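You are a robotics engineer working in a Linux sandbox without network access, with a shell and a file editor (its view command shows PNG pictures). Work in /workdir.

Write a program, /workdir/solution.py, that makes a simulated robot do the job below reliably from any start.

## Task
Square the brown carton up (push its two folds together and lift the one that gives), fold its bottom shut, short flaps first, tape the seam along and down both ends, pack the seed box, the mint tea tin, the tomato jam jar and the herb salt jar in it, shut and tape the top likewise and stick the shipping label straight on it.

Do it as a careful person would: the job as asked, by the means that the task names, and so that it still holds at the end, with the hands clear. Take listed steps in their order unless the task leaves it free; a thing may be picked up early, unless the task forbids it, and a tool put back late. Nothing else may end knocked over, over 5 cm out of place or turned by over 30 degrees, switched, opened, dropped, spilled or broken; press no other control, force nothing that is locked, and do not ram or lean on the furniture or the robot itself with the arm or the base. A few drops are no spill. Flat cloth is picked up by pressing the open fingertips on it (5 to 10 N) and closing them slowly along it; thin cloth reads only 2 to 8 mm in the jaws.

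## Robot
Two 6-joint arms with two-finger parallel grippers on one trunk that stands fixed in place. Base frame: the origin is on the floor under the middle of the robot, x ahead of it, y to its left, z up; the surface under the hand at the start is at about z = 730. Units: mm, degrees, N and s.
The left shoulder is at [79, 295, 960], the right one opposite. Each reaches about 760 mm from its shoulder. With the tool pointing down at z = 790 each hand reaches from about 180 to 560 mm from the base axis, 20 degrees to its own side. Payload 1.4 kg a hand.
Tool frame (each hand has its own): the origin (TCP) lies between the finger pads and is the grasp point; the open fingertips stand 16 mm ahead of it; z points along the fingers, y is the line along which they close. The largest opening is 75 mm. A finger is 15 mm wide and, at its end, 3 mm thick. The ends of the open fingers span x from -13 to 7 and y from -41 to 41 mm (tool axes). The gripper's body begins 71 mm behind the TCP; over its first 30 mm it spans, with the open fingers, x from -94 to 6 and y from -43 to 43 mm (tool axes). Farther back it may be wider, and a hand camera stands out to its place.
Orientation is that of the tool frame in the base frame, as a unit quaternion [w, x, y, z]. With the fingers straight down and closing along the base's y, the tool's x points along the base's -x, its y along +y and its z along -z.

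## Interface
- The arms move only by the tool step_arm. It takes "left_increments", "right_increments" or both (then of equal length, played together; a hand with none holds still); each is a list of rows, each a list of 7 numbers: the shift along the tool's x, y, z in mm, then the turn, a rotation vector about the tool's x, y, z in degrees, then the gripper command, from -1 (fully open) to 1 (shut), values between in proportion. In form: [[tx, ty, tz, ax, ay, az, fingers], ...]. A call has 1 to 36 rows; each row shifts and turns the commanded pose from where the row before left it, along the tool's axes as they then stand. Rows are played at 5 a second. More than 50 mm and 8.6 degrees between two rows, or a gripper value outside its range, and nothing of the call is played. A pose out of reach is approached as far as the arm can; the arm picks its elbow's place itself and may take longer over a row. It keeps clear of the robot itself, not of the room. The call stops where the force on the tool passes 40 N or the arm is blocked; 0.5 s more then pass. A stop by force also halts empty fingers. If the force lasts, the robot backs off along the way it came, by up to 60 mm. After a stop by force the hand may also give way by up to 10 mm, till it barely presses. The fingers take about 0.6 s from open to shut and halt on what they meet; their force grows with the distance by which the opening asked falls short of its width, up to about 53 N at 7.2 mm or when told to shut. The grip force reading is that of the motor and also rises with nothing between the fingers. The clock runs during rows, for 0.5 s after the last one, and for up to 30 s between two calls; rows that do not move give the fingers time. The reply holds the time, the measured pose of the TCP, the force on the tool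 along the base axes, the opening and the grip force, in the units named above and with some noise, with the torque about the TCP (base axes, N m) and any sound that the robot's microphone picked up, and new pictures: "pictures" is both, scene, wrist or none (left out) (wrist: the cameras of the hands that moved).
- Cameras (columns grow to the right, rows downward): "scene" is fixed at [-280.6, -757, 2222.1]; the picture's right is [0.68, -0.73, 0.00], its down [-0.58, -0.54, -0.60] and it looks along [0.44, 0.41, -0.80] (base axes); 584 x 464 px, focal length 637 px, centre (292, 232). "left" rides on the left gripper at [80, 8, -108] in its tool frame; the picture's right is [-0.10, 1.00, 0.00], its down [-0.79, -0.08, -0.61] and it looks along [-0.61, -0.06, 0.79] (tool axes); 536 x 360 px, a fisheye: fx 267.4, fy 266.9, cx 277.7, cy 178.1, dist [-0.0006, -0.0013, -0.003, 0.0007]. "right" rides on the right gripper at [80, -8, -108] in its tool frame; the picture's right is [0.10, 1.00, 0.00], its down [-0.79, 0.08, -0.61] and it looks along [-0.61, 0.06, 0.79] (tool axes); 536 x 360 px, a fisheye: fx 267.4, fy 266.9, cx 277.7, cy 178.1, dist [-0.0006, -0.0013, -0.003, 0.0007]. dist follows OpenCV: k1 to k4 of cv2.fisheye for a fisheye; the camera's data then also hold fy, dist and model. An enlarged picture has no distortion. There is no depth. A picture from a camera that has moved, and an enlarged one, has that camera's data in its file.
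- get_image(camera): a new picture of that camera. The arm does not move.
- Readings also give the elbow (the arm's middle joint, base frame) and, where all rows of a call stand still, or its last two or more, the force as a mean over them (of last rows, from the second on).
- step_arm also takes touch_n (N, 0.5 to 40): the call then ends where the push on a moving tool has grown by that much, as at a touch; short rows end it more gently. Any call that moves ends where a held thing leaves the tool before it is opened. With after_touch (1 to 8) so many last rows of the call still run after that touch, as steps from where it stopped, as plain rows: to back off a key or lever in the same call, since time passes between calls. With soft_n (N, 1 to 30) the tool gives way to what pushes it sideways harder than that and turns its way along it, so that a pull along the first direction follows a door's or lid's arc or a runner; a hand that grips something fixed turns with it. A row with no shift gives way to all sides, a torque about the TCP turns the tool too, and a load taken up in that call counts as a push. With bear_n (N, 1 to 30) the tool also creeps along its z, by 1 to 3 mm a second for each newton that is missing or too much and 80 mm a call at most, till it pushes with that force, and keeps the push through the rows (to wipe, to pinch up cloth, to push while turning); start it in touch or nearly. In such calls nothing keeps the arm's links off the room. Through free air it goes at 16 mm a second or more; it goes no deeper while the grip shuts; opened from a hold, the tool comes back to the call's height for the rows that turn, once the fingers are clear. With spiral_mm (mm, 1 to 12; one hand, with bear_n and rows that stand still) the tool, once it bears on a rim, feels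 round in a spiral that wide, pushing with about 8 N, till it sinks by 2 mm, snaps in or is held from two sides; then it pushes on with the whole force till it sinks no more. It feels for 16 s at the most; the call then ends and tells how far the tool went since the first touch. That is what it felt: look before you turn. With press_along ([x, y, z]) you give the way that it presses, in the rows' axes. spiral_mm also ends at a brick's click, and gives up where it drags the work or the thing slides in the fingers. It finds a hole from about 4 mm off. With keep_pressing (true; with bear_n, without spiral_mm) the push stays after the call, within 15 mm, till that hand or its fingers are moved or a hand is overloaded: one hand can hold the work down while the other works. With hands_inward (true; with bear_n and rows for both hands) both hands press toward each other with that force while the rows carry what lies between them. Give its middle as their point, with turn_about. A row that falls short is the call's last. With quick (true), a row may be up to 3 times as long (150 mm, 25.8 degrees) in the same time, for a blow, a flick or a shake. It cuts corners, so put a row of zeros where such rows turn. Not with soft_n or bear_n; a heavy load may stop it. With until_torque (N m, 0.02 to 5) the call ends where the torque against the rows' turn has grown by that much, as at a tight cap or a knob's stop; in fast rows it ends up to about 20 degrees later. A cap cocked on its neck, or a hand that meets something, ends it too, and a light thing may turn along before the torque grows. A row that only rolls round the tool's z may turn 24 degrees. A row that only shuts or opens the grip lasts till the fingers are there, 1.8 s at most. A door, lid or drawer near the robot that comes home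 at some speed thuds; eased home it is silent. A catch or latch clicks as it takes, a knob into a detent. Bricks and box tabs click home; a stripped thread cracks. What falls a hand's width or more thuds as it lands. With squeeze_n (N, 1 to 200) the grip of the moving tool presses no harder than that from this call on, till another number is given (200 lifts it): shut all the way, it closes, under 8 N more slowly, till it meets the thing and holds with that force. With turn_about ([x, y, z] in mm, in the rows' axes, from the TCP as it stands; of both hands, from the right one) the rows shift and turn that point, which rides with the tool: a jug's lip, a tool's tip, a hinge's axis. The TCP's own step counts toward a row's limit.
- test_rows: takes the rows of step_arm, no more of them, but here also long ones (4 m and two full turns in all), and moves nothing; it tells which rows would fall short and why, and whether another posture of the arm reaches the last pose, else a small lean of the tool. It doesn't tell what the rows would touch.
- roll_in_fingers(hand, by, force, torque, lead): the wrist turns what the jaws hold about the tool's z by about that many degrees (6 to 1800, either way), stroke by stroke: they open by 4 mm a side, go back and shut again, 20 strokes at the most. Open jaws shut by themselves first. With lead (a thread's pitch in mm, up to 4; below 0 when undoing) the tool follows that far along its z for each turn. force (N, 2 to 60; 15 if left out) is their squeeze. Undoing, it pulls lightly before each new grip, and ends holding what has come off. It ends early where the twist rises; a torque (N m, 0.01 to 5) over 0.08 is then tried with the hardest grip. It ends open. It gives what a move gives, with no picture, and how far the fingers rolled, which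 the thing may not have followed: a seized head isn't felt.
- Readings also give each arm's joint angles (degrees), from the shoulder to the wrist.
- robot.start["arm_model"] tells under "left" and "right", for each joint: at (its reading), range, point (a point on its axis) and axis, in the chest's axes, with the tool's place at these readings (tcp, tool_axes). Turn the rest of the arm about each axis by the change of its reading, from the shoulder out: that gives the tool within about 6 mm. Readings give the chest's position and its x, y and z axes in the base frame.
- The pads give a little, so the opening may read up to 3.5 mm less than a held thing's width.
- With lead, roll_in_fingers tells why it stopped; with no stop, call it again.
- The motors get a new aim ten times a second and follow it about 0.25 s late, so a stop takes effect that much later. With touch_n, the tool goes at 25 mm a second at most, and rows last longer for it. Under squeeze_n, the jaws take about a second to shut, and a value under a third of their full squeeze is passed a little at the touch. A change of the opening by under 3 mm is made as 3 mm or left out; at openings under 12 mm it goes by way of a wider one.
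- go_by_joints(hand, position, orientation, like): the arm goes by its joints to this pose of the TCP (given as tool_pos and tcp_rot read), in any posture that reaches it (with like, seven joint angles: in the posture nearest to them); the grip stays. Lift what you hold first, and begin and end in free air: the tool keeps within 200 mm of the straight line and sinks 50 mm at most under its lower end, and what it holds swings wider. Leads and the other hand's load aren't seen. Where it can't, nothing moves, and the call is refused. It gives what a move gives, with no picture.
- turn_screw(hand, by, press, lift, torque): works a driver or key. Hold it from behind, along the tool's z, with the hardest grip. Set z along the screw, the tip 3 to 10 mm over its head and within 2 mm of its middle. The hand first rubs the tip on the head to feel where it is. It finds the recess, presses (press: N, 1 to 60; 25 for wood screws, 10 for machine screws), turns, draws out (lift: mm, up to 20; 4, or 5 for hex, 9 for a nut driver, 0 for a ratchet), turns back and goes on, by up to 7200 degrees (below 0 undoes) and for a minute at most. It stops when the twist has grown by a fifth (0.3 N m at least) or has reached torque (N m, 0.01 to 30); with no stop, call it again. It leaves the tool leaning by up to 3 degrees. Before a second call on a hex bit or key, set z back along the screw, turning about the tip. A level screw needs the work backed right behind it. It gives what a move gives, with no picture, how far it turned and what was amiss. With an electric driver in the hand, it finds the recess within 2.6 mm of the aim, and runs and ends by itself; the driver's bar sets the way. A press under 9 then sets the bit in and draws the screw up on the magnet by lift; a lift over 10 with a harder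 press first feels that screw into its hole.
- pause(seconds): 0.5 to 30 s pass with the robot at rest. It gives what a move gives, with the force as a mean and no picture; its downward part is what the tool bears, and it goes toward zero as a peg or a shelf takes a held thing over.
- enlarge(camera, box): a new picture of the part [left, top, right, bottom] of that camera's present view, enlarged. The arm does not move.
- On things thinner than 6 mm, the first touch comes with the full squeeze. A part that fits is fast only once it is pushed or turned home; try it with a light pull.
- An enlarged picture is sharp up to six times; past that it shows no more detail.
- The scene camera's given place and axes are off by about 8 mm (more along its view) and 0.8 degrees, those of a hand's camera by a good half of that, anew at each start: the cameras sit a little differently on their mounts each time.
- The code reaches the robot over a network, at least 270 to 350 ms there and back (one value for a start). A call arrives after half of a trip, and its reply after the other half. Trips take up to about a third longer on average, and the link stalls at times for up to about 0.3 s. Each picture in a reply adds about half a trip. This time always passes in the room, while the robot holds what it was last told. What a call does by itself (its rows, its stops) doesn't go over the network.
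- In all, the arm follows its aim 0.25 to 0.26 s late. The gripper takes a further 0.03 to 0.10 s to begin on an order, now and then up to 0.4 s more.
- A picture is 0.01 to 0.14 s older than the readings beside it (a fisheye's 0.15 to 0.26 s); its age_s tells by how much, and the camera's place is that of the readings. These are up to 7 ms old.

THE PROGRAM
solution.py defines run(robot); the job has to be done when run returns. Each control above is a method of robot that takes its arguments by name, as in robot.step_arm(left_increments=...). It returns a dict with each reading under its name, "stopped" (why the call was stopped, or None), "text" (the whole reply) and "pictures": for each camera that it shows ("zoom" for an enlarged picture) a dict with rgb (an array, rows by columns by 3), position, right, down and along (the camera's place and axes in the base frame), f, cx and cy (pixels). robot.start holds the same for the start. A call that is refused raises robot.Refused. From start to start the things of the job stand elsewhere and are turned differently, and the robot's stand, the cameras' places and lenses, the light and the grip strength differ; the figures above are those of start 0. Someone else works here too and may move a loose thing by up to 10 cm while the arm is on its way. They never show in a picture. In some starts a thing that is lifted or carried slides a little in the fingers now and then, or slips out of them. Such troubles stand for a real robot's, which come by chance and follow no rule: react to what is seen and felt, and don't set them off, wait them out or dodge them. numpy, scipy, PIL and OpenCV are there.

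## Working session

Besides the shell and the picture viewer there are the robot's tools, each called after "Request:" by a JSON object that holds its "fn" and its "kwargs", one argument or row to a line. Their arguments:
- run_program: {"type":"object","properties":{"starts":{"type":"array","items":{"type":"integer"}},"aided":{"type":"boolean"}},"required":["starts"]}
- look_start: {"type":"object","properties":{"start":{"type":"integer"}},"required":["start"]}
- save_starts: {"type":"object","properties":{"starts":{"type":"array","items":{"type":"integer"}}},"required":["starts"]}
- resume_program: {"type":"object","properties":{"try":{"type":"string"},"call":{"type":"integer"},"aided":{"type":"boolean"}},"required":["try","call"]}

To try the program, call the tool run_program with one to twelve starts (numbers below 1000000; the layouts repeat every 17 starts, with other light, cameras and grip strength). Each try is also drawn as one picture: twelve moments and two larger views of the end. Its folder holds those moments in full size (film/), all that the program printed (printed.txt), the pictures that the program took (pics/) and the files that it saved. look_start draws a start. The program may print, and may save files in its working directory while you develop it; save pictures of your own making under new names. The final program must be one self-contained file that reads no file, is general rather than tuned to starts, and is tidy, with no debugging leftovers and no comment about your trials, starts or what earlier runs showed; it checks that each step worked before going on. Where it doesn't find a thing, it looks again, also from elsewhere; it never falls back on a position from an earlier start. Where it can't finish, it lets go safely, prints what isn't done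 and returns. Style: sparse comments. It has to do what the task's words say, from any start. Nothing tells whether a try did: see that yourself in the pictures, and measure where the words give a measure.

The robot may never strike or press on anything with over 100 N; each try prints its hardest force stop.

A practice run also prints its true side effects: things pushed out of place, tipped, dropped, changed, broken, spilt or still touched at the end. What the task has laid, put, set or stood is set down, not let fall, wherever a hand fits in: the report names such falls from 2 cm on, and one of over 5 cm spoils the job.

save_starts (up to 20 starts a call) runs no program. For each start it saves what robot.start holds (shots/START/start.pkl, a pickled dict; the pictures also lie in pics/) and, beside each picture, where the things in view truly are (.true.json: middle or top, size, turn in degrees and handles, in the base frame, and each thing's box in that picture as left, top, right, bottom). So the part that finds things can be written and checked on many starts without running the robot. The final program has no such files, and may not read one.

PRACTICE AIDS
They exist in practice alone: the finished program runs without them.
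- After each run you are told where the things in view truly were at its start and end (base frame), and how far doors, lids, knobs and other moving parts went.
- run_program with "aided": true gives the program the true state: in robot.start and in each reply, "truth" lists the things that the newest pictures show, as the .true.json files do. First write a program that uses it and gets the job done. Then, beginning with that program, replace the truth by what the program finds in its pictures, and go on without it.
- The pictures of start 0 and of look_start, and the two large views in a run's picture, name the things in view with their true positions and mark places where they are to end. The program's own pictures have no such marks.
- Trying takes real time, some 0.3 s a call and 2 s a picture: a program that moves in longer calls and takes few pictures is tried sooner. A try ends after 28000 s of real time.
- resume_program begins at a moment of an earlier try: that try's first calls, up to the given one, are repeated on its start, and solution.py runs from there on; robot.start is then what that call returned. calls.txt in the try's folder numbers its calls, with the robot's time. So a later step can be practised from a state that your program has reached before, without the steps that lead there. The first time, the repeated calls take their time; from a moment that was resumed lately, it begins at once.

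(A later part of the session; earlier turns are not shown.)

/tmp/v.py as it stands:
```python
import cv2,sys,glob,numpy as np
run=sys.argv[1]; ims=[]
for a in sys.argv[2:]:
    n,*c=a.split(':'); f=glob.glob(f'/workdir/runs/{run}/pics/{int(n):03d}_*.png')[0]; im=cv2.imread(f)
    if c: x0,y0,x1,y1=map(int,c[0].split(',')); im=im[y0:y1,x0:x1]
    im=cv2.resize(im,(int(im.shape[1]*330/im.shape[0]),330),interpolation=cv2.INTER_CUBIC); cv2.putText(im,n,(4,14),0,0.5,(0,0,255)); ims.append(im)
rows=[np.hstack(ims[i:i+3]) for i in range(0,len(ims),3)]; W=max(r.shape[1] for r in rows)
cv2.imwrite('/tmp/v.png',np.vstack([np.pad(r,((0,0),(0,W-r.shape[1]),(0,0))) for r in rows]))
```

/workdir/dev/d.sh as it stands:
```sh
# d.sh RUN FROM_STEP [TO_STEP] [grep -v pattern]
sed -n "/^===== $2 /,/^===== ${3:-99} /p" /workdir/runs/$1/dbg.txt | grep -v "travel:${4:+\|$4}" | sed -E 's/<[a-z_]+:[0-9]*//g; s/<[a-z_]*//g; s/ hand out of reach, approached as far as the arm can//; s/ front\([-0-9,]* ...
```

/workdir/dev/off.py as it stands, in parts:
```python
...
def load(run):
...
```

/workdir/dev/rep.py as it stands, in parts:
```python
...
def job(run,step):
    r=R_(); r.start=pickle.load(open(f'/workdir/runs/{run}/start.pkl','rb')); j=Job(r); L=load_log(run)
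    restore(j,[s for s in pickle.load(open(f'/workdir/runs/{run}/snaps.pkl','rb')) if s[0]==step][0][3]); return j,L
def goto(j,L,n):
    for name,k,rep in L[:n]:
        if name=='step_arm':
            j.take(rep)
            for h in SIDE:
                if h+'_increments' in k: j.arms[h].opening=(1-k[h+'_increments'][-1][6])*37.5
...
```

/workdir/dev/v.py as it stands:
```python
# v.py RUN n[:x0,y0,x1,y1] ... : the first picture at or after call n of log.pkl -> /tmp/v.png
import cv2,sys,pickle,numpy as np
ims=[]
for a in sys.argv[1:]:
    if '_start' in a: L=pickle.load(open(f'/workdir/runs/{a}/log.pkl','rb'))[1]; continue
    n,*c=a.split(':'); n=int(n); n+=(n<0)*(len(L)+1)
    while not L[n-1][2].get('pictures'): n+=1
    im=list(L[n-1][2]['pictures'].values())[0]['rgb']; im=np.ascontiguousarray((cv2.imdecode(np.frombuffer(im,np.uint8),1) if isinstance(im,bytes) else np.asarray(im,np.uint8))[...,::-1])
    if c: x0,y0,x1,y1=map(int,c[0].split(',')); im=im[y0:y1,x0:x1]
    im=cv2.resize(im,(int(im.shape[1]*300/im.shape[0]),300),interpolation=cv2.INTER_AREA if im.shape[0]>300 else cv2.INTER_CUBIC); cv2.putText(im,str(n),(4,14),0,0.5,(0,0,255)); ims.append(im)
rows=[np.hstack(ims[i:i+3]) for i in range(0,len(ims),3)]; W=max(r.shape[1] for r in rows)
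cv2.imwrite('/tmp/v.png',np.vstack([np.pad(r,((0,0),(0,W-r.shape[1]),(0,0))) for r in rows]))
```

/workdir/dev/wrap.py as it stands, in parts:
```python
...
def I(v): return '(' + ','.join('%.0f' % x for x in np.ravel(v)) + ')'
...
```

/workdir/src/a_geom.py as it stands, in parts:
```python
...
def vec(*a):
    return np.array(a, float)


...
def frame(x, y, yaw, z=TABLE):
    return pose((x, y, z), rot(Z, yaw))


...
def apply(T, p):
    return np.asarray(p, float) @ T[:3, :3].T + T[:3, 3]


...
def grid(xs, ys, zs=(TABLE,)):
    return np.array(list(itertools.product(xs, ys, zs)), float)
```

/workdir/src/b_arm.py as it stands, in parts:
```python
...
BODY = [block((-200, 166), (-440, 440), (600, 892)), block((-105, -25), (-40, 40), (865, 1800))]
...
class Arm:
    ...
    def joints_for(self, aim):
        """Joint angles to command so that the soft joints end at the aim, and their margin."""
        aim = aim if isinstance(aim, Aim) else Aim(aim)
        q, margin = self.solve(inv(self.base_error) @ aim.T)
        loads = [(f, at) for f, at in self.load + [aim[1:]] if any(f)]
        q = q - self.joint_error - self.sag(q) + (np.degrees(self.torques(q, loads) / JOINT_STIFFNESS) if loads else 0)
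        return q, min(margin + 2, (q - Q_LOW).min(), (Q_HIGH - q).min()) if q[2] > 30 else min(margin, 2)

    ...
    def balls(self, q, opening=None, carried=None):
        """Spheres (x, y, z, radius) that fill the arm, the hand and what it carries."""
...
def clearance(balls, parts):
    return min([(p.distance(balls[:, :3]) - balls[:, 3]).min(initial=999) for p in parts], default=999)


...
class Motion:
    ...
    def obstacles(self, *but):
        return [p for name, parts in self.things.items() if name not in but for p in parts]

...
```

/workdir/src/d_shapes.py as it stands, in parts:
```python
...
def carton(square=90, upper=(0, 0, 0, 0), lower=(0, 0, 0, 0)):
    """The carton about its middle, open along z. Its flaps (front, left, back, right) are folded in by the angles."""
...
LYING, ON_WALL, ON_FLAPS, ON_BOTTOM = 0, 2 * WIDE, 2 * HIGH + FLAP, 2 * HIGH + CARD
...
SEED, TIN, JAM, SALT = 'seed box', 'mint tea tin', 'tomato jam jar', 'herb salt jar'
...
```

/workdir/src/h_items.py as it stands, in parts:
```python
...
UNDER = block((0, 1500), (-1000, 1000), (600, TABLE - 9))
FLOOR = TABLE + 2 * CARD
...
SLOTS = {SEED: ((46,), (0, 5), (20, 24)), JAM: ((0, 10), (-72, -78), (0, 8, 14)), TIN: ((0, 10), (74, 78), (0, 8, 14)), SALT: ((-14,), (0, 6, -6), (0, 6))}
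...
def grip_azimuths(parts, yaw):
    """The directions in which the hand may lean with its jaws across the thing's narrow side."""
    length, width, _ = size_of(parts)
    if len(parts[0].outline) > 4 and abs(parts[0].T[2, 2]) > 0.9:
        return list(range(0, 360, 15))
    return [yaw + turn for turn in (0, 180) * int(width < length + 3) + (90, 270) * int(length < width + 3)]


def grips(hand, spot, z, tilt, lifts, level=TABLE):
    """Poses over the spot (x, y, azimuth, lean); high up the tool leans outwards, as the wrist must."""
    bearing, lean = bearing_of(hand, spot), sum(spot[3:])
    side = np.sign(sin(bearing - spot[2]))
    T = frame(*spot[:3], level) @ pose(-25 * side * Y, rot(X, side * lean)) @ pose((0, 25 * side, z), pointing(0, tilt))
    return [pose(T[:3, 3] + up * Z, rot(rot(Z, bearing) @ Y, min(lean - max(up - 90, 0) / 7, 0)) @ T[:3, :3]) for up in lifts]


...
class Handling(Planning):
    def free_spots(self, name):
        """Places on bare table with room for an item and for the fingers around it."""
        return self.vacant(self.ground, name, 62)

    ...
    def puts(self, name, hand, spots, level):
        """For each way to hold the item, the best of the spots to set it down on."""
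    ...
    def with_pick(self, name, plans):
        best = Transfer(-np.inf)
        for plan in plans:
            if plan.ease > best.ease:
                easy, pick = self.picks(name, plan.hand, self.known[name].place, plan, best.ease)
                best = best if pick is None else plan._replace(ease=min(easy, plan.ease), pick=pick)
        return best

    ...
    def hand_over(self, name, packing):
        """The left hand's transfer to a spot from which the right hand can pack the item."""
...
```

```bash
cd /workdir && W=170 sh dev/d.sh 067_start19 10 11 | head -60; grep -n "def label_pinch" -A8 src/f_poses.py; grep -n "^SEATING\|^LABELLING\|def label_seat\|def label_press" -A3 src/f_poses.py; sed -n '/def filled_by/,/def locate/p' src/g_plan.py; sed -n '1,/def filled_by/p' src/g_plan.py
```

```text
===== 10 stick the label on call 526
place_for (519,-117,40)
option left (-1, 63)
  532 t1631 take_label:2070>:2100 L(619,187,803) f(-2,1,1) w30 
  533 t1634 take_label:2071>:2100 L(651,172,799) f(-3,1,2) w30 
ANCHOR left True
!! stopped in row 1 (left hand): the force on the tool passed its limit at 41 N (the readings are from after the stop); the commanded pose is now the measured one
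  535 t1636 take_label:2072>:2100 L(658,173,813) f(-3,1,1) w0 
  536 t1638 attempt:1584>:2100 L(659,173,814) f(-1,0,0) w24 
  537 t1640 attempt:1587>:2100 L(621,191,883) f(1,-1,-1) w24 
  540 t1644 take_label:2070>:2100 L(624,187,804) f(-2,0,2) w30 
  541 t1646 take_label:2071>:2100 L(657,171,802) f(-2,1,2) w30 
ANCHOR left True
!! stopped in row 1 (left hand): the force on the tool passed its limit at 40 N (the readings are from after the stop); the commanded pose is now the measured one
  543 t1648 take_label:2072>:2100 L(663,170,813) f(-0,0,0) w0 
  544 t1650 attempt:1584>:2100 L(663,171,814) f(-1,0,1) w24 
  545 t1652 attempt:1587>:2100 L(627,189,882) f(3,-2,-3) w24 
  548 t1656 take_label:2070>:2100 L(629,186,803) f(-3,-0,2) w30 
  549 t1659 take_label:2071>:2100 L(661,170,802) f(-3,1,1) w30 
ANCHOR left True
!! stopped in row 1 (left hand): the force on the tool passed its limit at 40 N (the readings are from after the stop); the commanded pose is now the measured one
  551 t1661 take_label:2072>:2100 L(667,169,813) f(1,-0,-0) w0 
  552 t1663 attempt:1584>:2100 L(667,169,814) f(-1,1,0) w24 
  553 t1665 attempt:1587>:2100 L(631,187,883) f(2,-0,-1) w24 
Traceback (most recent call last):
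  File "solution.py", line 2252, in develop
    step()
    ~~~~^^
  File "solution.py", line 2197, in wrapped
    try: r = f(*a, **k)
             ~^^^^^^^^^
  File "solution.py", line 2101, in stick_label
    raise Trouble('the label does not come off its feeder')
>.Trouble: the label does not come off its feeder

123:def label_pinch(F, tilt, x=0, z=0):
124-    """F is the label's frame, on its face."""
125-    return F @ pose((x - 54, 0, z + 2), pointing(0, tilt, 90))
126-
127-
128-def label_seat(C, side):
129-    return C @ pose((37 * side, 0, CARD), rot(Z, -90))
130-
131-
128:def label_seat(C, side):
129-    return C @ pose((37 * side, 0, CARD), rot(Z, -90))
130-
131-
132:def label_press(F, x, up, force=0):
133-    return touch(F, (x, 0, up), pointing(0, 50), vec(7, 0, 16), (0, 0, -force))
134-
135-
--
158:SEATING = Reach('left', lambda C, o: [label_pinch(label_seat(C, o[0]), o[1], *k) for k in ((18, 90), (0, 2), (-45, 30))] + [label_press(label_seat(C, o[0]), x, 0, 8) for x in (-45, 45)],
159-                list(itertools.product((-1, 1), (63, 68, 58))), 10)
160-CARRYING = {h: holding(h, (0, -34)) for h in SIDE}
161-TURNING = {h: holding(h, PIVOTS[0][0], PIVOTS[0][3], PIVOTS[1][0]) for h in SIDE}
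--
175:LABELLING = Task([SEATING, *CARRYING.values()], (30, 20, 10, 0, 40))
176-OPENING_OUT = Task([*SPREADING.values(), *CARRYING.values()], (0, -8, 8, 16))
177-
178-
    def filled_by(self, reach, C, option):
        arm = self.arms[reach.hand]
        return np.vstack([arm.balls(arm.joints_for(aim)[0], reach.opening, reach.carried) for aim in reach.aims(C, option)])

    def ease(self, reach, C, parts=(), floor=-np.inf):
        """How well a hand reaches its aims, with the best of the options, and that option."""
        arm, best = self.arms[reach.hand], (floor, None)
        other = self.filled_by(reach.beside, C, 0) if reach.beside else None
        for option in reach.options:
            least = AMPLE
            for aim in reach.aims(C, option):
                q, margin = arm.joints_for(aim)
                least = min(least, margin)
                if least > best[0]:
                    balls = arm.balls(q, reach.opening, reach.carried)
                    least = min(least, clearance(balls, [*parts, *BODY]) / 2, spacing(balls, other) / 2 if reach.beside else least)
                if least <= best[0]:
                    break
            best = max(best, (least, option), key=lambda b: b[0])
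            if least == AMPLE:
                break
        return best if best[1] is not None else (-np.inf, None)

    def option(self, reach, C):
        return self.ease(reach, C, self.obstacles('carton'))[1]

    def suited(self, task, top, place, parts, floor=-np.inf):
        ground = footprint(task, place)
        least = min(AMPLE, clearance(ground, parts) / 2, ENOUGH + (ground[:, 0].min() + task.overhang - self.edge) / 2,
                    clearance(task.free, [block(task.xs, task.ys, (0, top), T=frame(*place))]) / 2 - 3)
        for reach in task.reaches:
            if least > floor:
                least = min(least, self.ease(reach, frame(*place, TABLE + top), parts, floor)[0])
        return least

    def place_for(self, task, top, here, parts, enough=ENOUGH):
        """The present place if it suits the task enough, else the nearest that suits it well."""
        if self.suited(task, top, here[:3], parts, enough - 1) >= enough:
            return vec(*here[:3])
        best = -np.inf, None
        for place in sorted(grid(range(305, 541, 15), range(-270, 1, 15), task.yaws), key=lambda p: distance(p, here)):
            cost = distance(place, here) / 45
            if AMPLE - cost > best[0]:
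                best = max(best, (self.suited(task, top, place, parts, best[0] + cost) - cost, place), key=lambda b: b[0])
        return best[1]

    def sweep(self, task, top, place, parts):
        """Spheres that fill what the carton and the arms take up in a task."""
        C = frame(*place, TABLE + top)
        return np.vstack([footprint(task, place)] + [self.filled_by(r, C, self.ease(r, C, parts)[1]) for r in task.reaches])

    def fixtures(self, task):
        return self.obstacles('carton', *ITEMS, *['gun'] * (task is TAPING))

    def work_room(self):
        """Plan where the carton is to be in each step, as if the items were not there."""
        here, self.plan, balls = self.known['carton'].place, {}, []
        for task, top in ((SQUARING, LYING), (STANDING_UP, ON_FLAPS), (TAPING, ON_FLAPS), (TURNING_OVER, ON_FLAPS), (OPENING_OUT, ON_BOTTOM), (PACKING, ON_BOTTOM), (FOLDING, ON_BOTTOM), (TAPING, ON_BOTTOM)):
            place = self.place_for(task, top, here, self.fixtures(task), ENOUGH if task is SQUARING else np.inf)
            balls += [self.sweep(task, top, place, self.fixtures(task)), footprint(task, (here + place) / 2)]
            self.plan[id(task), top] = place
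            here = planar(frame(*place) @ SQUARED) if task is SQUARING else place
        balls = np.vstack(balls)
        return balls[balls[:, 2] - balls[:, 3] < TABLE + 110]

    def locate(self, *states, hands=()):
# ---------------------------------------------------------------- where to work

AMPLE, ENOUGH = 8.0, 3.0  # degrees from the joints' limits, or half the mm from other things


def footprint(task, place):
    spots = grid(np.linspace(*task.xs, 9), np.linspace(*task.ys, 13), [15])
    return np.c_[apply(frame(*place), spots), np.zeros(len(spots))]


def distance(a, b):
    return np.linalg.norm((np.subtract(a[:3], b[:3])) * (1, 1, 2))


class Planning(Looking):
    top = LYING

    def filled_by(self, reach, C, option):
```

```bash
cd /workdir && grep -h "CAL\|NOTE label" runs/067_start19/dbg.txt | cut -c1-330; for s in 17 18 19 20 21 22 24 27 31; do echo "== $s $(grep -h 'NOTE label' runs/067_start$s/dbg.txt | tail -1)"; grep -h 'take_label:20\(70\|71\|72\|73\)' runs/067_start$s/dbg.txt | sed -E 's/<[a-z_]+:[0-9]*//g; s/<[a-z_]*//g' | awk '{printf "%s %s %s %s | ", $1,$4,$5,$6} END{print ""}' | cut -c1-200; done; cat dev/rep.py; grep -n "^LABEL\|^FEEDER" -A1 src/d_shapes.py; sed -n '/^def fit/,/^def calibrate/p' src/c_vision.py
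```

```text
CAL (array([ 512.9, -146.5,   -4.4]), np.float64(0.9853760445682451), np.int64(1415)) [ 1.5 -0.6 -9.8  0.2  0.7  0.1 -1.3 -2.2  1.   3.1 -0.3  2.7 -2.3  1.5 -8.2  0.3  0.6 -0.1] [-1.5  0.6  1.7  0.   0.   0.1  1.7  0.1  0.3 -2.   0.2 -2.2 -0.9  2.3 -1.1 -0.2 -0.5 -0. ]
NOTE label (687,154,-25) 0.83 None
== 17 NOTE label (579,260,28) 0.85 None
482 L(506,220,801) f(-3,0,2) w30 | 483 L(538,237,798) f(-2,1,2) w30 | 484 L(541,239,811) f(-6,-3,7) w0 | 485 L(538,238,838) f(1,-2,-1) w0 | 
== 18 NOTE label (591,32,-24) 0.77 None
461 L(521,63,804) f(-2,0,2) w30 | 462 L(554,47,800) f(-2,1,1) w30 | 463 L(558,45,809) f(-4,2,4) w0 | 464 L(553,48,841) f(2,-1,-3) w0 | 
== 19 NOTE label (687,154,-25) 0.83 None
532 L(619,187,803) f(-2,1,1) w30 | 533 L(651,172,799) f(-3,1,2) w30 | 535 L(658,173,813) f(-3,1,1) w0 | 540 L(624,187,804) f(-2,0,2) w30 | 541 L(657,171,802) f(-2,1,2) w30 | 543 L(663,170,813) f(-0,0,
== 20 NOTE label (491,214,-1) 0.80 None
495 L(413,213,802) f(-1,-1,3) w30 | 496 L(449,210,799) f(-0,0,2) w30 | 497 L(453,211,811) f(-5,-1,6) w0 | 498 L(448,212,840) f(1,-1,-2) w0 | 
== 21 NOTE label (543,122,-0) 0.80 None
483 L(465,125,805) f(-2,0,3) w30 | 484 L(500,123,802) f(-2,1,2) w30 | 485 L(502,123,810) f(-5,0,4) w0 | 486 L(500,123,841) f(2,-2,-2) w0 | 
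== 22 NOTE label (638,182,-0) 0.79 None
445 L(557,184,801) f(-2,0,3) w30 | 446 L(593,182,801) f(-2,1,2) w30 | 447 L(597,182,811) f(-6,-0,6) w0 | 448 L(593,181,839) f(1,0,-1) w0 | 
== 24 NOTE label (580,46,8) 0.87 None
520 L(503,36,805) f(-2,2,2) w30 | 521 L(537,39,800) f(-2,2,2) w30 | 522 L(539,39,810) f(-3,-0,4) w0 | 523 L(537,39,839) f(1,1,-2) w0 | 
== 27 NOTE label (486,37,1) 0.90 None
428 L(407,36,803) f(-2,1,1) w30 | 429 L(442,37,799) f(-2,1,2) w30 | 430 L(445,36,812) f(-6,0,7) w0 | 431 L(445,36,840) f(1,-2,-1) w0 | 
== 31 NOTE label (518,107,20) 0.88 None
536 L(452,82,804) f(-2,2,1) w30 | 537 L(486,93,800) f(-1,1,1) w30 | 538 L(489,93,812) f(-3,-0,7) w0 | 539 L(487,93,840) f(2,-1,-2) w0 | 
# offline access to a run: job(run, step) restores a snapshot; at(j, L, n) takes call n
__name__='x'
exec(open('/workdir/dev/off.py').read()); exec(open('/workdir/dev/wrap.py').read())
def job(run,step):
    r=R_(); r.start=pickle.load(open(f'/workdir/runs/{run}/start.pkl','rb')); j=Job(r); L=load_log(run)
    restore(j,[s for s in pickle.load(open(f'/workdir/runs/{run}/snaps.pkl','rb')) if s[0]==step][0][3]); return j,L
def goto(j,L,n):
    for name,k,rep in L[:n]:
        if name=='step_arm':
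            j.take(rep)
            for h in SIDE:
                if h+'_increments' in k: j.arms[h].opening=(1-k[h+'_increments'][-1][6])*37.5
def views_at(j,L,*ns):
    V=[]
    for n in ns:
        goto(j,L,n); (c,p),=L[n-1][2]['pictures'].items(); V.append(j.view('scene' if c=='zoom' else c,p))
    return V
70:LABEL = [block((-57, 57), (-38, 38), (74.7, 75), 'white')]
71:FEEDER = [block((-26, 83), (-58, 58), (0, 74), 'dark')]
72-
def fit(shape, guess, views, slack, reach=(25, 12, 5), step=10, around='plain', start=None):
    """Lay the outline of shape(values) on the views; quality is the share of it that they confirm."""
    guess, slack = np.array(guess, float), np.array(slack, float)
    values = guess if start is None else np.array(start, float)
    for r in reach:
        edges = [Edges(shape(values), v, r, step, around) for v in views]

        def misfit(v):
            parts, k = shape(v), max(r / 4, 1)
            errors = np.concatenate([e.errors(parts) / np.hypot(1, e.scale) for e in edges])
            return np.r_[np.sign(errors) * k * np.sqrt(np.log1p((errors / k) ** 2)), k * (v - guess) / slack]

        result = least_squares(misfit, values, max_nfev=10, x_scale=slack)
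        values = result.x
    close = sum((abs(e.errors(shape(values))) < 1 + 2.5 * e.scale).sum() for e in edges)
    doubt = np.sqrt(np.diag(np.linalg.inv(result.jac.T @ result.jac / 9 + np.diag(slack ** -2))))
    return Fit(values, close / max(sum(e.tried for e in edges), 1), close, doubt)


def filled(parts, views, spots, yaw):
    """How well the views show each part's colour inside it, with the parts set at the spots."""
    shares = []
    for p in parts:
        middle = p.outline.mean(0)
        inner = [middle + k * (c - middle) for c in p.outline[::max(len(p.outline) // 4, 1)] for k in (0.45, 0.8)]
        inner = apply(pose(R=rot(Z, yaw)) @ p.T, np.c_[inner, np.resize(np.linspace(p.z0, p.z1, 5)[1:4], len(inner))])
        shares.append(np.nan_to_num(share(views, p.colour, spots[:, None] + inner), nan=0.3).mean(1))
    return np.mean(np.sqrt(shares), 0) ** 2


def likely_places(parts, views, spots, yaws, count=3, apart=25):
    """Where (x, y, yaw) on the table the views show the parts' colours inside them and bare table around."""
    hull = cv2.convexHull(corners_of(parts)[:, :2].astype(np.float32))[:, 0]
    ring = [a + t * (b - a) for a, b in zip(hull, np.roll(hull, -1, 0)) for t in np.arange(0, 1, 40 / np.linalg.norm(b - a))]
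    ring = np.c_[ring + unit(ring - hull.mean(0)) * 14, np.zeros(len(ring))][::max(len(ring) // 16, 1)]
    found, places = [], []
    for yaw in yaws:
        score = filled(parts, views, spots, yaw)
        top = np.argsort(-score)[:max(len(spots) // 5, 40)]
        bare = np.nan_to_num(share(views, 'plain', spots[top, None] + ring @ rot(Z, yaw).T), nan=0.4).mean(1)
        found += [(s, *spot[:2], yaw) for s, spot in zip(score[top] * (1 + bare), spots[top])]
    for _, *place in sorted(found, reverse=True):
        if all(np.linalg.norm(np.subtract(place, p)) > apart for p in places):
            places.append(vec(*place))
            if len(places) == count:
                break
    return places


# ---------------------------------------------------------------- calibration

PEAKS = np.array([(5.5, -39, 15.2), (5.5, 39, 15.2)])


def fingertips(views):
    """Where a hand's pictures show the peaks of its open fingers."""
    found = [[], []]
    for view, k in itertools.product(views, (0, 1)):
        u, v = view.project(apply(view.T @ inv(view.arm.mount), PEAKS[k])).astype(int)
        patch = cv2.resize(view.rgb[v - 26:v + 44, u - 26:u + 27].astype(np.float32), None, fx=4, fy=4, interpolation=cv2.INTER_CUBIC).max(2)
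        dark = patch < (np.percentile(patch, 6) + np.percentile(patch[:40], 50)) / 2
        blobs = cv2.connectedComponents(dark.astype(np.uint8))[1]
        rows, columns = np.nonzero(blobs == np.bincount(blobs[-1], dark[-1]).argmax())
        if rows.min() > 8:
            found[k].append((vec(columns[rows < rows.min() + 8].mean(), rows.min()) + 0.5) / 4 - 26.5 + (u, v))
    return np.array([np.median(f, 0) if f else (np.nan, np.nan) for f in found])


def calibrate(arms, views, shape, guess):
```

```bash
cd /workdir && W=170 sh dev/d.sh 067_start26 8 9 | head -70;  grep -n "^GUN" -A3 src/d_shapes.py src/f_poses.py; sed -n '/def seek/,/def survey/p' src/e_look.py; ls runs/067_start26/film
```

```text
===== 8 tape the top call 400
place_for (485,-105,41)
option left 0
option right -8
option left 0
option right -20
  404 t1210 hold_sides:1768 L(493,-18,800) f(-3,1,1) w0 R(485,-263,800) f(2,-1,-2) w0 
  405 t1212 hold_sides:1769 L(491,-25,803) f(-3,9,0) w0 R(485,-258,801) f(1,-9,-3) w0 
  406 t1216 carry:1778 L(412,-15,806) f(-2,3,-3) w0 R(568,-188,799) f(1,-5,-1) w0 
  407 t1218 carry:1779 L(389,17,804) f(1,-2,-2) w0 R(591,-217,808) f(-6,1,2) w0 
    fit (487,-104,42,90,39,87,52,88) q0.95 n258 [0.7 0.7 0.4 0.7 1.6 2.8 1.1 2.8] 3
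    fit (493,-111,41,83,39,87,52,87) q0.56 n151 [1.7 2.  0.8 1.6 3.1 2.8 1.5 2.8] 3
    fit (477,-127,2,87,47,87,39,87) q0.11 n31 [2.3 2.2 1.6 2.3 4.7 2.8 3.1 2.8] 3
BOX (487,-104,42,90,39,87,52,88) true 
place_for (487,-104,42)
NOTE gun (528,-559,27) 0.58 None
  416 t1240 take_gun:1851 R(490,-595,740) f(-0,0,1) w60 
  417 t1243 take_gun:1852 R(490,-596,740) f(-1,0,3) w22 
  418 t1245 fetch_gun:1950 R(488,-593,789) f(0,-1,-6) w22 
ANCHOR right True
!! stopped in row 15 (right hand): the held thing left the tool; the commanded pose is now the measured one
  421 t1252 attempt:1584 R(624,-526,833) f(2,-1,0) w24 
  422 t1254 attempt:1587 R(599,-529,918) f(1,1,-2) w24 
  423 t1256 with_gun:1935 R(598,-529,919) f(4,-2,-0) w60 
  424 t1256 rise:399 R(601,-531,940) f(-2,2,-1) w60 
NOTE gun (622,-538,63) 0.61 None
NOTE gun (625,-541,63) 0.48 None
  435 t1290 take_gun:1851 R(523,-570,736) f(-2,1,1) w60 
  436 t1292 take_gun:1852 R(526,-571,736) f(-1,1,1) w0 
  437 t1294 attempt:1584 R(525,-571,733) f(2,-1,-1) w24 
  438 t1297 attempt:1587 R(527,-570,822) f(0,1,-2) w24 
  439 t1298 with_gun:1935 R(520,-567,826) f(0,-0,-2) w60 
  440 t1300 rise:399 R(515,-564,893) f(2,-1,-2) w60 
NOTE gun (621,-536,65) 0.57 None
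NOTE gun (625,-542,63) 0.48 None
  451 t1335 take_gun:1851 R(523,-570,732) f(-0,0,-0) w60 
  452 t1338 take_gun:1852 R(522,-570,732) f(0,-0,-0) w0 
  453 t1339 attempt:1584 R(525,-571,734) f(-2,1,1) w24 
  454 t1341 attempt:1587 R(523,-570,824) f(0,0,-2) w24 
  455 t1343 with_gun:1935 R(519,-567,828) f(-1,0,-1) w60 
  456 t1345 rise:399 R(519,-566,894) f(2,-2,-0) w60 
NOTE gun (621,-538,63) 0.58 None
NOTE gun (624,-541,63) 0.48 None
  467 t1383 take_gun:1851 R(523,-570,736) f(-2,1,1) w60 
  468 t1387 take_gun:1852 R(524,-570,732) f(-0,0,0) w0 
  469 t1388 attempt:1584 R(523,-570,729) f(3,-1,-1) w24 
  470 t1390 attempt:1587 R(513,-565,819) f(0,0,-2) w24 
  471 t1392 with_gun:1935 R(529,-573,826) f(-2,1,-0) w60 
  472 t1393 rise:399 R(529,-572,893) f(2,-0,-0) w60 
NOTE gun (622,-537,64) 0.53 None
NOTE gun (623,-538,64) 0.56 None
  487 t1451 take_gun:1851 R(527,-569,735) f(-2,1,1) w60 
  488 t1455 take_gun:1852 R(527,-571,736) f(-1,0,0) w0 
  489 t1457 attempt:1584 R(525,-570,733) f(3,-1,-1) w24 
  490 t1459 attempt:1587 R(521,-567,822) f(2,-0,-2) w24 
  491 t1461 with_gun:1935 R(521,-568,828) f(0,-0,-0) w60 
  492 t1462 rise:399 R(521,-567,893) f(2,-1,-1) w60 
NOTE gun (623,-537,64) 0.58 None
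NOTE gun (625,-542,63) 0.45 None
  503 t1497 take_gun:1851 R(523,-570,735) f(0,0,1) w60 
  504 t1501 take_gun:1852 R(521,-569,730) f(1,-0,-0) w0 
  505 t1502 attempt:1584 R(519,-567,727) f(2,-1,0) w24 
  506 t1505 attempt:1587 R(510,-563,816) f(2,0,-2) w24 
  507 t1506 with_gun:1935 R(512,-564,819) f(-0,0,-1) w60 
  508 t1508 rise:399 R(507,-560,890) f(3,-0,-2) w60 
NOTE gun (622,-536,63) 0.56 None
NOTE gun (626,-542,65) 0.48 None
  519 t1540 take_gun:1851 R(524,-570,735) f(-3,2,1) w60 
  520 t1545 take_gun:1852 R(528,-571,735) f(-2,1,1) w0 
  521 t1546 attempt:1584 R(530,-572,736) f(-2,1,1) w24 
src/d_shapes.py:63:GUN = [block((-153, -34), (-28, -6), (11, 45), 'red'), cylinder(53, (5, 53), 'tape', (35, 9)), cylinder(12, (4, 54), 'dark', (141.5, -49))]
src/d_shapes.py:64:GUN_BALLS = np.vstack([beads((-140, -17, 28), (-30, -17, 28), 18), beads((75, -35, 29), (135, -42, 29), 24),
src/d_shapes.py-65-                       [(35 + 28 * cos(a), 9 + 28 * sin(a), 29, 27) for a in range(0, 360, 45)]])
src/d_shapes.py-66-ROLLER = vec(141.5, -49, 29)
src/d_shapes.py-67-FALLEN['gun'] = [rot(X, 180), rot(X, -90) @ rot(Z, -21), rot(X, 90) @ rot(Z, 6.4)]
--
src/f_poses.py:114:GUN_GRIP = pose((-48, -17, 27), rot(Z, 180) @ DOWN)
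src/f_poses.py-115-
src/f_poses.py-116-
src/f_poses.py-117-def roller_at(C, y, z, slope, force=(0, 0), grip=GUN_GRIP):
    def seek(self, name, views=(), fallen=False):
        """Find a thing anywhere on the table, with more pictures if need be."""
        views, strips = list(views), [('left', 330), ('left', 60), ('right', -200), ('right', -520)]
        expected = self.known[name].place[1] if name in self.known else -520 if name == 'gun' else 200
        strips = sorted(strips, key=lambda s: abs(s[1] - expected))
        best = self.search(name, views, self.whole_table(), fallen) if views else NOTHING
        for hand, y in strips:
            if best.score > 0.42:
                break
            self.park(OTHER[hand])
            views += self.look(hand, grid(self.edge + np.arange(40, 440, 60), y + np.arange(-150, 151, 60)), 2, (280, 420))
            best = self.search(name, views, self.whole_table(), fallen)
        if best.score < 0.3:
            raise Trouble(f'the {name} is nowhere to be seen')
        return self.note(name, best)

    def survey(self):
00_0s.png
01_45s.png
02_130s.png
03_182s.png
04_267s.png
05_418s.png
06_582s.png
07_902s.png
08_1062s.png
09_1243s.png
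10_1537s.png
11_1791s.png
```

```bash
cd /workdir && python3 - <<'E'
import pickle
L=pickle.load(open('runs/067_start26/log.pkl','rb'))[1]
print([ (i+1,list(L[i][2]['pictures'])) for i in range(410,452) if L[i][2]['pictures']])
for n in (418,419): print(L[n-1][2]['text'][-400:], L[n-1][2]['right_tool_pos'],L[n-1][2]['right_width'])
E
python3 dev/v.py 067_start26 425 427 429 431 433 434; sed -n '/def search/,/def seek/p' src/e_look.py; grep -n "def resting" -A12 src/d_shapes.py
```

```text
[(411, ['left']), (412, ['right']), (414, ['zoom']), (415, ['right']), (426, ['right']), (428, ['right']), (430, ['right']), (431, ['zoom']), (433, ['zoom']), (434, ['right']), (442, ['right']), (444, ['right']), (446, ['right']), (447, ['zoom']), (449, ['zoom']), (450, ['right'])]
 0.253, -0.011]
right_force: [0.0, -0.7, -6.2]
right_ft_torque: [-0.23, 0.21, 0.0]
right_width: 21.8
right_grasp_force: 55.1
right_joint angles: [-37.5, 60.6, 0.0, 51.5, 66.0, 93.1, 113.1]
right_elbow: [259.1, -451.9, 1089.1]
right joints allow a turn about the tool's z of: [0.0, -30.0]
chest position: [0.0, -0.0, 960.0]
chest axes: [[1.0, 0.0, -0.0001], [0.0, 1.0, 0.0001], [0.0001, -0.0001, 1.0]] [495.9, -594.3, 811.4] 21.8
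dth: 0.0
right_grasp_force: 43.1
right_joint angles: [-30.6, 58.4, 0.0, 58.6, 32.8, 73.1, 85.6]
right_elbow: [271.1, -423.9, 1098.1]
right joints allow a turn about the tool's z of: [30.0, -210.0]
chest position: [-0.1, 0.1, 960.0]
chest axes: [[1.0, 0.0, 0.0], [0.0, 1.0, 0.0], [0.0, 0.0, 1.0]]
stopped in row 15 (right hand): the held thing left the tool; the commanded pose is now the measured one [621.0, -526.6, 848.5] 0.0
    def search(self, name, views, spots, fallen=False):
        spots = self.vacant(spots, name)
        if name == 'label':
            return find_label(views, spots)
        upright = GUN if name == 'gun' else ITEMS[name]
        shapes = [(upright, {'gun': range(0, 360, 15), SEED: range(0, 180, 20), TIN: range(0, 90, 22)}.get(name, [0]))]
        shapes += [(resting(upright, R), range(0, 360, 18)) for R in FALLEN[name] if fallen]
        found = [examine(parts, place, views) for parts, yaws in shapes for place in likely_places(parts, views, spots, yaws, 4)]
        return max(found, key=lambda seen: seen.score, default=NOTHING)

    def whole_table(self):
        return grid(np.arange(self.edge + 15, self.edge + 480, 14), np.arange(-760, 480, 14))

    def seek(self, name, views=(), fallen=False):
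45:def resting(parts, R):
46-    """The parts turned by R and set on the table about their middle."""
47-    corners = corners_of(parts) @ R.T
48-    low, high = corners.min(0), corners.max(0)
49-    return placed(parts, pose(-vec(*(low + high)[:2] / 2, low[2]), R))
50-
51-
52-FLAT = lying(2)
53-SEED, TIN, JAM, SALT = 'seed box', 'mint tea tin', 'tomato jam jar', 'herb salt jar'
54-ITEMS = {
55-    SEED: [block((-24, 24), (-37.5, 37.5), (0, 30), 'yellow')],
56-    SALT: jar(23, 58, 'green'),
57-    JAM: jar(26, 62, 'red'),
```

View /tmp/v.png

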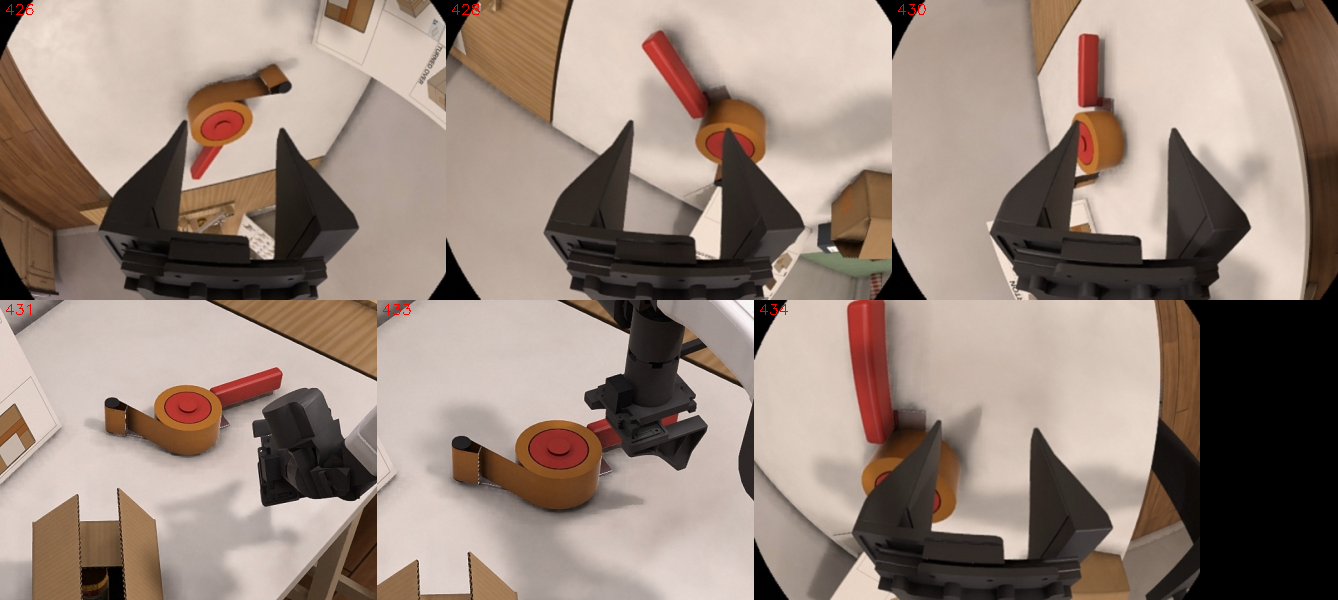

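```bash
cd /workdir && W=190 sh dev/d.sh 067_start30 6 7 'fit' | head -48; cat src/h_items.py
```

```text
===== 6 pack the items call 226
place_for (391,-147,15)
option left 48
option right 25
  230 t743 spread_flaps:1697 L(436,-129,890) f(-3,2,0) w0 R(339,-164,893) f(-0,0,1) w0 
  231 t747 spread_flaps:1698 L(479,-121,893) f(-6,1,1) w0 R(307,-172,893) f(5,0,1) w0 
  232 t750 spread_flaps:1699 L(451,-128,942) f(-0,0,-1) w0 R(333,-166,943) f(-1,0,-1) w0 
BOX (390,-148,13,91,-1,2,0,0) true 
place_for (390,-148,13)
ANCHOR right False
ANCHOR right True
  241 t775 draw_near:1492 R(258,266,823) f(-1,-1,1) w0 
ANCHOR right False
ANCHOR right True
  244 t779 draw_near:1493 R(259,263,829) f(-0,-2,-0) w0 
NOTE seed box (259,185,111) 0.82 None
  245 t780 draw_near:1495 R(265,281,858) f(1,-2,8) w74 
NOTE seed box (262,260,110) 0.79 None
ANCHOR right False
ANCHOR right True
ANCHOR right False
ANCHOR right True
  255 t812 draw_near:1492 R(267,243,797) f(1,1,0) w0 
ANCHOR right False
ANCHOR right True
  258 t815 draw_near:1493 R(268,240,804) f(-0,1,1) w0 
NOTE seed box (262,180,110) 0.79 None
  259 t816 draw_near:1495 R(280,257,828) f(3,-0,5) w74 
NOTE seed box (261,260,111) 0.78 None
ANCHOR right False
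ANCHOR right True
ANCHOR right False
ANCHOR right True
  269 t846 draw_near:1492 R(273,235,820) f(0,-1,0) w0 
ANCHOR right False
ANCHOR right True
  272 t850 draw_near:1493 R(275,235,822) f(-0,1,1) w0 
NOTE seed box (261,180,111) 0.78 None
  273 t851 draw_near:1495 R(283,241,834) f(2,1,1) w75 
NOTE seed box (260,260,110) 0.79 None
ANCHOR right False
ANCHOR right True
ANCHOR right False
ANCHOR right True
  283 t884 draw_near:1492 R(269,262,816) f(-0,-1,-0) w0 
ANCHOR right False
ANCHOR right True
  286 t887 draw_near:1493 R(271,262,818) f(0,1,0) w0 
# ---------------------------------------------------------------- the items

UNDER = block((0, 1500), (-1000, 1000), (600, TABLE - 9))
FLOOR = TABLE + 2 * CARD
HOLDS = [(tilt, depth) for depth in (14, 8, 3) for tilt in (0, 10, -10, 22, -18, 35, -26, 45, 53)]

# Where the items go in the carton, and by how much they may lean outwards as they are set down on an edge.
SLOTS = {SEED: ((46,), (0, 5), (20, 24)), JAM: ((0, 10), (-72, -78), (0, 8, 14)), TIN: ((0, 10), (74, 78), (0, 8, 14)), SALT: ((-14,), (0, 6, -6), (0, 6))}
Transfer = namedtuple('Transfer', 'ease hand tilt z pick put level', defaults=[None] * 6)


def size_of(parts):
    return np.ptp(corners_of(parts), axis=0)


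def bearing_of(hand, place):
    return np.degrees(np.arctan2(place[1] - 300 * SIDE[hand], place[0] - 60))


def grip_azimuths(parts, yaw):
    """The directions in which the hand may lean with its jaws across the thing's narrow side."""
    length, width, _ = size_of(parts)
    if len(parts[0].outline) > 4 and abs(parts[0].T[2, 2]) > 0.9:
        return list(range(0, 360, 15))
    return [yaw + turn for turn in (0, 180) * int(width < length + 3) + (90, 270) * int(length < width + 3)]


def grips(hand, spot, z, tilt, lifts, level=TABLE):
    """Poses over the spot (x, y, azimuth, lean); high up the tool leans outwards, as the wrist must."""
    bearing, lean = bearing_of(hand, spot), sum(spot[3:])
    side = np.sign(sin(bearing - spot[2]))
    T = frame(*spot[:3], level) @ pose(-25 * side * Y, rot(X, side * lean)) @ pose((0, 25 * side, z), pointing(0, tilt))
    return [pose(T[:3, 3] + up * Z, rot(rot(Z, bearing) @ Y, min(lean - max(up - 90, 0) / 7, 0)) @ T[:3, :3]) for up in lifts]


def lifts_over(level):
    return (0, 20, 45, 75) + (110, 150, 190) * (level > TABLE)


def reaching(hand, C, x, y, azimuth, lean, *grip):
    return grips(hand, (*planar(C @ frame(x, y, azimuth)), lean), *grip)


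PACKING = Task([
    Reach('right', lambda C, _: [T for k in ((5, 76, -90, 8, 58, -18), (5, -76, 90, 8, 58, -18), (46, 0, 90, 20, 27, 0)) for T in reaching('right', C, *k, (0, 75, 190), FLOOR)], (0,), 60),
    *(Reach(h, lambda C, azimuth, h=h: reaching(h, C, -20, 195, azimuth, 0, 45, 0, (0, 75)), (0, 45, -45), 75) for h in SIDE), *CARRYING.values(),
], (0, -8, 8), ys=(-119, 255))


class Handling(Planning):
    def free_spots(self, name):
        """Places on bare table with room for an item and for the fingers around it."""
        return self.vacant(self.ground, name, 62)

    def picks(self, name, hand, place, plan, floor=-np.inf):
        shape = self.known[name].parts
        azimuths = sorted(grip_azimuths(shape, place[2]), key=lambda a: abs(wrap(a - bearing_of(hand, place))))
        reach = Reach(hand, lambda _, spot: grips(hand, spot, plan.z, plan.tilt, (0, 35, 75)),
                      [(*place[:2], a) for a in azimuths], min(size_of(shape)[:2].min() + 20, 75))
        return self.ease(reach, None, self.obstacles(name) + [UNDER], floor)

    def puts(self, name, hand, spots, level):
        """For each way to hold the item, the best of the spots to set it down on."""
        size, plans = size_of(self.known[name].parts), []
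        for k, (tilt, depth) in enumerate(HOLDS):
            z = max(size[2] - depth, 22)
            reach = Reach(hand, lambda _, spot: grips(hand, spot, z, tilt, lifts_over(level), level), spots, size[:2].min() + 7)
            easy, put = self.ease(reach, None, self.obstacles(name) + [UNDER], max([p.ease - 3 for p in plans], default=-np.inf) if level > TABLE else 0)
            if put is not None:
                plans.append(Transfer(min(easy, 5.5) - 0.04 * k, hand, tilt, z, None, put, level))
        return sorted(plans, key=lambda plan: -plan.ease)

    def with_pick(self, name, plans):
        best = Transfer(-np.inf)
        for plan in plans:
            if plan.ease > best.ease:
                easy, pick = self.picks(name, plan.hand, self.known[name].place, plan, best.ease)
                best = best if pick is None else plan._replace(ease=min(easy, plan.ease), pick=pick)
        return best

    def find_again(self, name, views, hand):
        """Find a thing at its known place, near it, or else anywhere."""
        old = self.known[name]
        seen = examine(old.parts, old.place, views)
        if seen.score < 0.42:
            views = views + self.look(hand, around(old.place, 120, 40) + 30 * Z, 2, (260, 380))
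            seen = max(examine(old.parts, old.place, views), self.search(name, views, around(old.place, 150), True), key=lambda s: s.score)
        return self.note(name, seen) if seen.score > 0.4 else self.seek(name, views, True)

    def transfer(self, name, plan):
        """Carry an item as planned; False if it is not where the plan took it to be."""
        hand, arm, old = plan.hand, self.arms[plan.hand], self.known[name]
        size, width = size_of(old.parts), size_of(old.parts)[:2].min()
        self.park(OTHER[hand])
        self.travel(hand, grips(hand, plan.pick, plan.z, plan.tilt, [75])[0], min(width + 20, 75), hold=2)
        self.find_again(name, [self.view(hand)], hand)
        seen = self.known[name]
        azimuth = min(grip_azimuths(seen.parts, seen.place[2]), key=lambda a: abs(wrap(a - plan.pick[2])))
        if seen.parts is not old.parts or distance((*seen.place[:2], wrap(azimuth - plan.pick[2])), (*plan.pick[:2], 0)) > 20:
            return False
        pick = grips(hand, (*seen.place[:2], azimuth), plan.z, plan.tilt, (0, 20, 45, 75))
        put = grips(hand, plan.put, plan.z, plan.tilt, lifts_over(plan.level), plan.level)
        if gap(arm.now(), pick[-1])[0] > 30:
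            self.travel(hand, pick[-1])
        self.known[name] = seen._replace(score=0)
        self.move(**{hand: pick[2::-1]}, mm=14, hold=2)
        self.jaws(hand, 0, hold=4, squeeze_n=35)
        arm.carried = np.array([(*apply(inv(pick[0]), corners_of(self.things.pop(name)).mean(0)), size.max() / 2 + 5)])
        try:
            self.check_grip(hand, width)
            self.move(**{hand: pick[-1]}, mm=15)
            self.set_down(hand, put, width)
        except Slipped:
            self.known[name] = seen._replace(place=vec(*self.tip(hand)[:2], 0), score=0)
            self.let_loose(hand, width, put[-1])
            raise
        except Trouble:
            self.move(**{hand: [T for T in put if T[2, 3] > self.tip(hand, 0 * Z)[2]] or arm.now()}, mm=15)
            self.set_down(hand, pick, width)
            self.let_loose(hand, width, *pick[1:])
            raise
        self.known[name] = seen._replace(place=vec(*plan.put[:2], seen.place[2] + plan.put[2] - azimuth))
        self.things[name] = placed(seen.parts, frame(*self.known[name].place, plan.level))
        self.let_loose(hand, width, *put[1:])
        return True

    def set_down(self, hand, poses, width):
        self.travel(hand, poses[-1], hold=1, speed=0.8)
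        self.check_grip(hand, width)
        self.move(**{hand: poses[:0:-1]}, mm=15, hold=1)
        self.move(**{hand: poses[0]}, mm=6, hold=2)
        if self.tip(hand, 0 * Z)[2] > poses[0][2, 3] + 12:
            raise Trouble('the hand does not get down')

    def let_loose(self, hand, width, *way_up):
        self.jaws(hand, min(width + 9, 75))
        self.arms[hand].release()
        if len(way_up) > 1:
            self.move(**{hand: list(way_up)}, mm=18)
        else:
            self.rise(hand, by=np.clip(way_up[0][2, 3] - self.tip(hand, 0 * Z)[2], 0, 150))

    def check_grip(self, hand, width):
        if abs(self.width(hand) + 1 - width) > 6:
            raise Slipped(f'the jaws read {self.width(hand)} mm')

    def draw_near(self, name):
        """Drag an item that is too far off to be gripped, with a fingertip on its top."""
        seen, parts, ways = self.known[name], self.obstacles(name), []
        top = vec(*seen.place[:2], TABLE + size_of(seen.parts)[2])

        def stroke(toward, turn, tilt, roll, short):
            R, back = pointing(toward, tilt, roll), rot(Z, toward + turn) @ -X
            return [touch(pose(), top + short * rot(Z, toward) @ -X + way * back + up * Z, R, TIP, drag * back - force * Z)
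                    for way, up, force, drag in ((0, 55, 0, 0), (0, 0, 0, 0), (0, 0, 6, 0), (80, 0, 6, 3), (80, 0, 0, 0), (80, 55, 0, 0))]

        for hand, turn in itertools.product(SIDE, (0, 20, -20, 40, -40)):
            toward = bearing_of(hand, top)
            options = list(itertools.product([toward], [turn], (45, 55, 65), (90, -90), (0, 10)))
            easy, option = self.ease(Reach(hand, lambda _, o: stroke(*o), options), None, parts)
            lane = np.array([(*apply(frame(*top[:2], toward + turn), (-way, 0, 15)), 38) for way in (40, 80)])
            ways.append((min(easy, clearance(lane, parts) / 2) - abs(turn) / 40, hand, option))
        _, hand, option = max(ways)
        aims = stroke(*option)
        self.park(OTHER[hand])
        self.travel(hand, aims[0], 0)
        self.move(**{hand: aims[1:3]}, mm=8, hold=2)
        self.move(**{hand: aims[3:]}, mm=7)
        self.note(name, seen._replace(place=vec(*apply(aims[3].T, TIP)[:2], seen.place[2])))
        self.jaws(hand, 75, hold=0)
        self.find_again(name, self.look(hand, around(self.known[name].place, 60, 30) + 20 * Z), hand)

    def bring(self, name, choose):
        """Make the transfers that choose() plans until it plans none."""
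        for _ in range(10):
            if self.known[name].score == 0:
                self.recover(name)
            plan = choose()
            if plan is None:
                return
            try:
                if plan.pick is None or plan.ease < -1:
                    self.draw_near(name)
                elif self.transfer(name, plan) and plan.level > TABLE:
                    self.packed[name] = plan
            except Trouble as trouble:
                print(f'{name}: {trouble}')
        raise Trouble(f'the {name} could not be moved')

    def recover(self, name):
        """Find an item that fell."""
        place = self.known[name].place
        self.seek(name, self.look('left' if place[1] > 0 else 'right', around(place, 120, 40) + 20 * Z, 2), True)

    def clear_room(self):
        taken = self.work_room()

        def choose():
            here, gap_at = self.known[name].place, lambda s: min(spacing(np.array([(*s[:2], TABLE + 30, 0)]), taken), 58)
            better = [s for s in self.free_spots(name) if gap_at(s) > gap_at(here) + 8]
            if clearance(taken, self.things[name]) > 10 or not better:
                return None
            best = sorted(better, key=lambda s: np.linalg.norm(s[:2] - here[:2]) - 20 * gap_at(s))
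            spots = [(*s[:2], bearing_of('left', s) + turn) for s in best[:40:2] for turn in (0, 50, -50)]
            return self.with_pick(name, self.puts(name, 'left', spots, TABLE))

        for name in sorted(ITEMS, key=lambda n: -self.known[n].place[1]):
            self.bring(name, choose)

    def hand_over(self, name, packing):
        """The left hand's transfer to a spot from which the right hand can pack the item."""
        offset, spots = grip_azimuths(self.known[name].parts, 0)[0], []
        for s in sorted(self.free_spots(name), key=lambda s: np.hypot(s[0] - 60, s[1] + 300) + 0.3 * np.hypot(s[0] - 60, s[1] - 300))[:60]:
            for azimuth in bearing_of('left', s) + vec(0, 45, -45):
                if len(spots) < 24 and self.picks(name, 'right', (*s[:2], azimuth - offset), packing, 5)[1]:
                    spots.append((*s[:2], azimuth))
        return self.with_pick(name, self.puts(name, 'left', spots, TABLE))

    def pack(self):
        def plan():
            xs, ys, leans = SLOTS[name]
            spots = [(*s[:2], self.box[2] + side + turn, lean) for lean in leans for turn in (0, 8, -8) for side in (90, -90) for s in apply(frame(*self.box[:3]), grid(xs, ys))]
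            plans = self.puts(name, 'right', spots, FLOOR)
            direct = self.with_pick(name, plans)
            return direct if direct.ease > min(plans[0].ease - 0.7, ENOUGH) else self.hand_over(name, plans[0])

        def choose():
            if name in self.packed:
                return None
            before, chosen = self.box, plan()
            if chosen.level == FLOOR and distance(self.locate_standing(before), before) > 3:
                return plan()
            return chosen

        for name in SLOTS:
            self.bring(name, choose)
```

```bash
cd /workdir && cat > /tmp/a1.py <<'E'
exec(open('/workdir/dev/rep.py').read())
j,L=job('067_start30',6)
goto(j,L,236)
j.box=vec(390,-148,13,91,-1,2,0,0); j.top=ON_BOTTOM
print(j.edge,{n:I(s.place) for n,s in j.known.items()}, j.things.keys())
name=SEED
j.things['carton']=carton(*j.box) if 0 else j.things['carton']
xs, ys, leans = SLOTS[name]
spots = [(*s[:2], j.box[2] + side + turn, lean) for lean in leans for turn in (0, 8, -8) for side in (90, -90) for s in apply(frame(*j.box[:3]), grid(xs, ys))]
plans = j.puts(name, 'right', spots, FLOOR)
print([(round(p.ease,1),p.tilt,p.z) for p in plans])
print(j.with_pick(name,plans))
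print(j.hand_over(name,plans[0]))
fs=j.free_spots(name); print(len(fs), fs[:,:2].round())
pl=j.known[name].place
for tilt in (0,10,-10,22,-18,35,-26,45):
  for az in grip_azimuths(j.known[name].parts,pl[2]):
    out=[]
    for T in grips('left',(*pl[:2],az),22,tilt,(0,35,75)):
        q,m=j.left.joints_for(T); b=j.left.balls(q,68)
        out.append((round(m),round(clearance(b,BODY)),round(clearance(b,j.obstacles(name)+[UNDER]))))
    print(tilt,round(az),out)
E
python3 /tmp/a1.py 2>&1 | sed 's/np.float64//g' | tail -40
```

```text
 [ 266.   12.]
 [ 266.   28.]
 [ 266.  380.]
 [ 282.   12.]
 [ 282.   28.]
 [ 282.  380.]
 [ 298.   28.]
 [ 298.   44.]
 [ 298.   60.]
 [ 298.  380.]
 [ 314.   28.]
 [ 314.   44.]
 [ 314.   60.]
 [ 314.  332.]
 [ 314.  380.]
 [ 330.   28.]
 [ 330.   44.]
 [ 330.  380.]
 [ 346.   44.]
 [ 346.  380.]
 [ 474.  252.]
 [ 474.  268.]
 [ 474.  284.]
 [ 474.  300.]]
0 201 [(-23, -13, 15), (-23, -13, 50), (-23, -13, 58)]
0 381 [(33, -9, 15), (35, -1, 36), (39, 37, 57)]
10 201 [(-29, -2, 15), (-29, -2, 48), (-29, 0, 59)]
10 381 [(24, -27, 15), (26, -21, 39), (31, 19, 56)]
-10 201 [(-16, -21, 14), (-17, -21, 49), (-17, -21, 57)]
-10 381 [(42, 12, 6), (43, 23, 32), (41, 56, 54)]
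22 201 [(-35, 13, 15), (-35, 13, 44), (-35, 21, 60)]
22 381 [(14, -45, 15), (17, -45, 44), (22, -5, 55)]
-18 201 [(-11, -28, 14), (-11, -28, 49), (-11, -28, 56)]
-18 381 [(49, 30, -2), (44, 42, 19), (35, 69, 52)]
35 201 [(-41, 33, -5), (-41, 33, 29), (-41, 42, 61)]
35 381 [(4, -58, 15), (7, -58, 48), (12, -36, 55)]
-26 201 [(-5, -41, 14), (-5, -33, 49), (-5, -33, 56)]
-26 381 [(43, 49, -17), (36, 60, 5), (28, 67, 44)]
45 201 [(-45, 49, -9), (-45, 49, 5), (-45, 58, 44)]
45 381 [(-3, -64, 16), (0, -64, 49), (5, -61, 55)]
```

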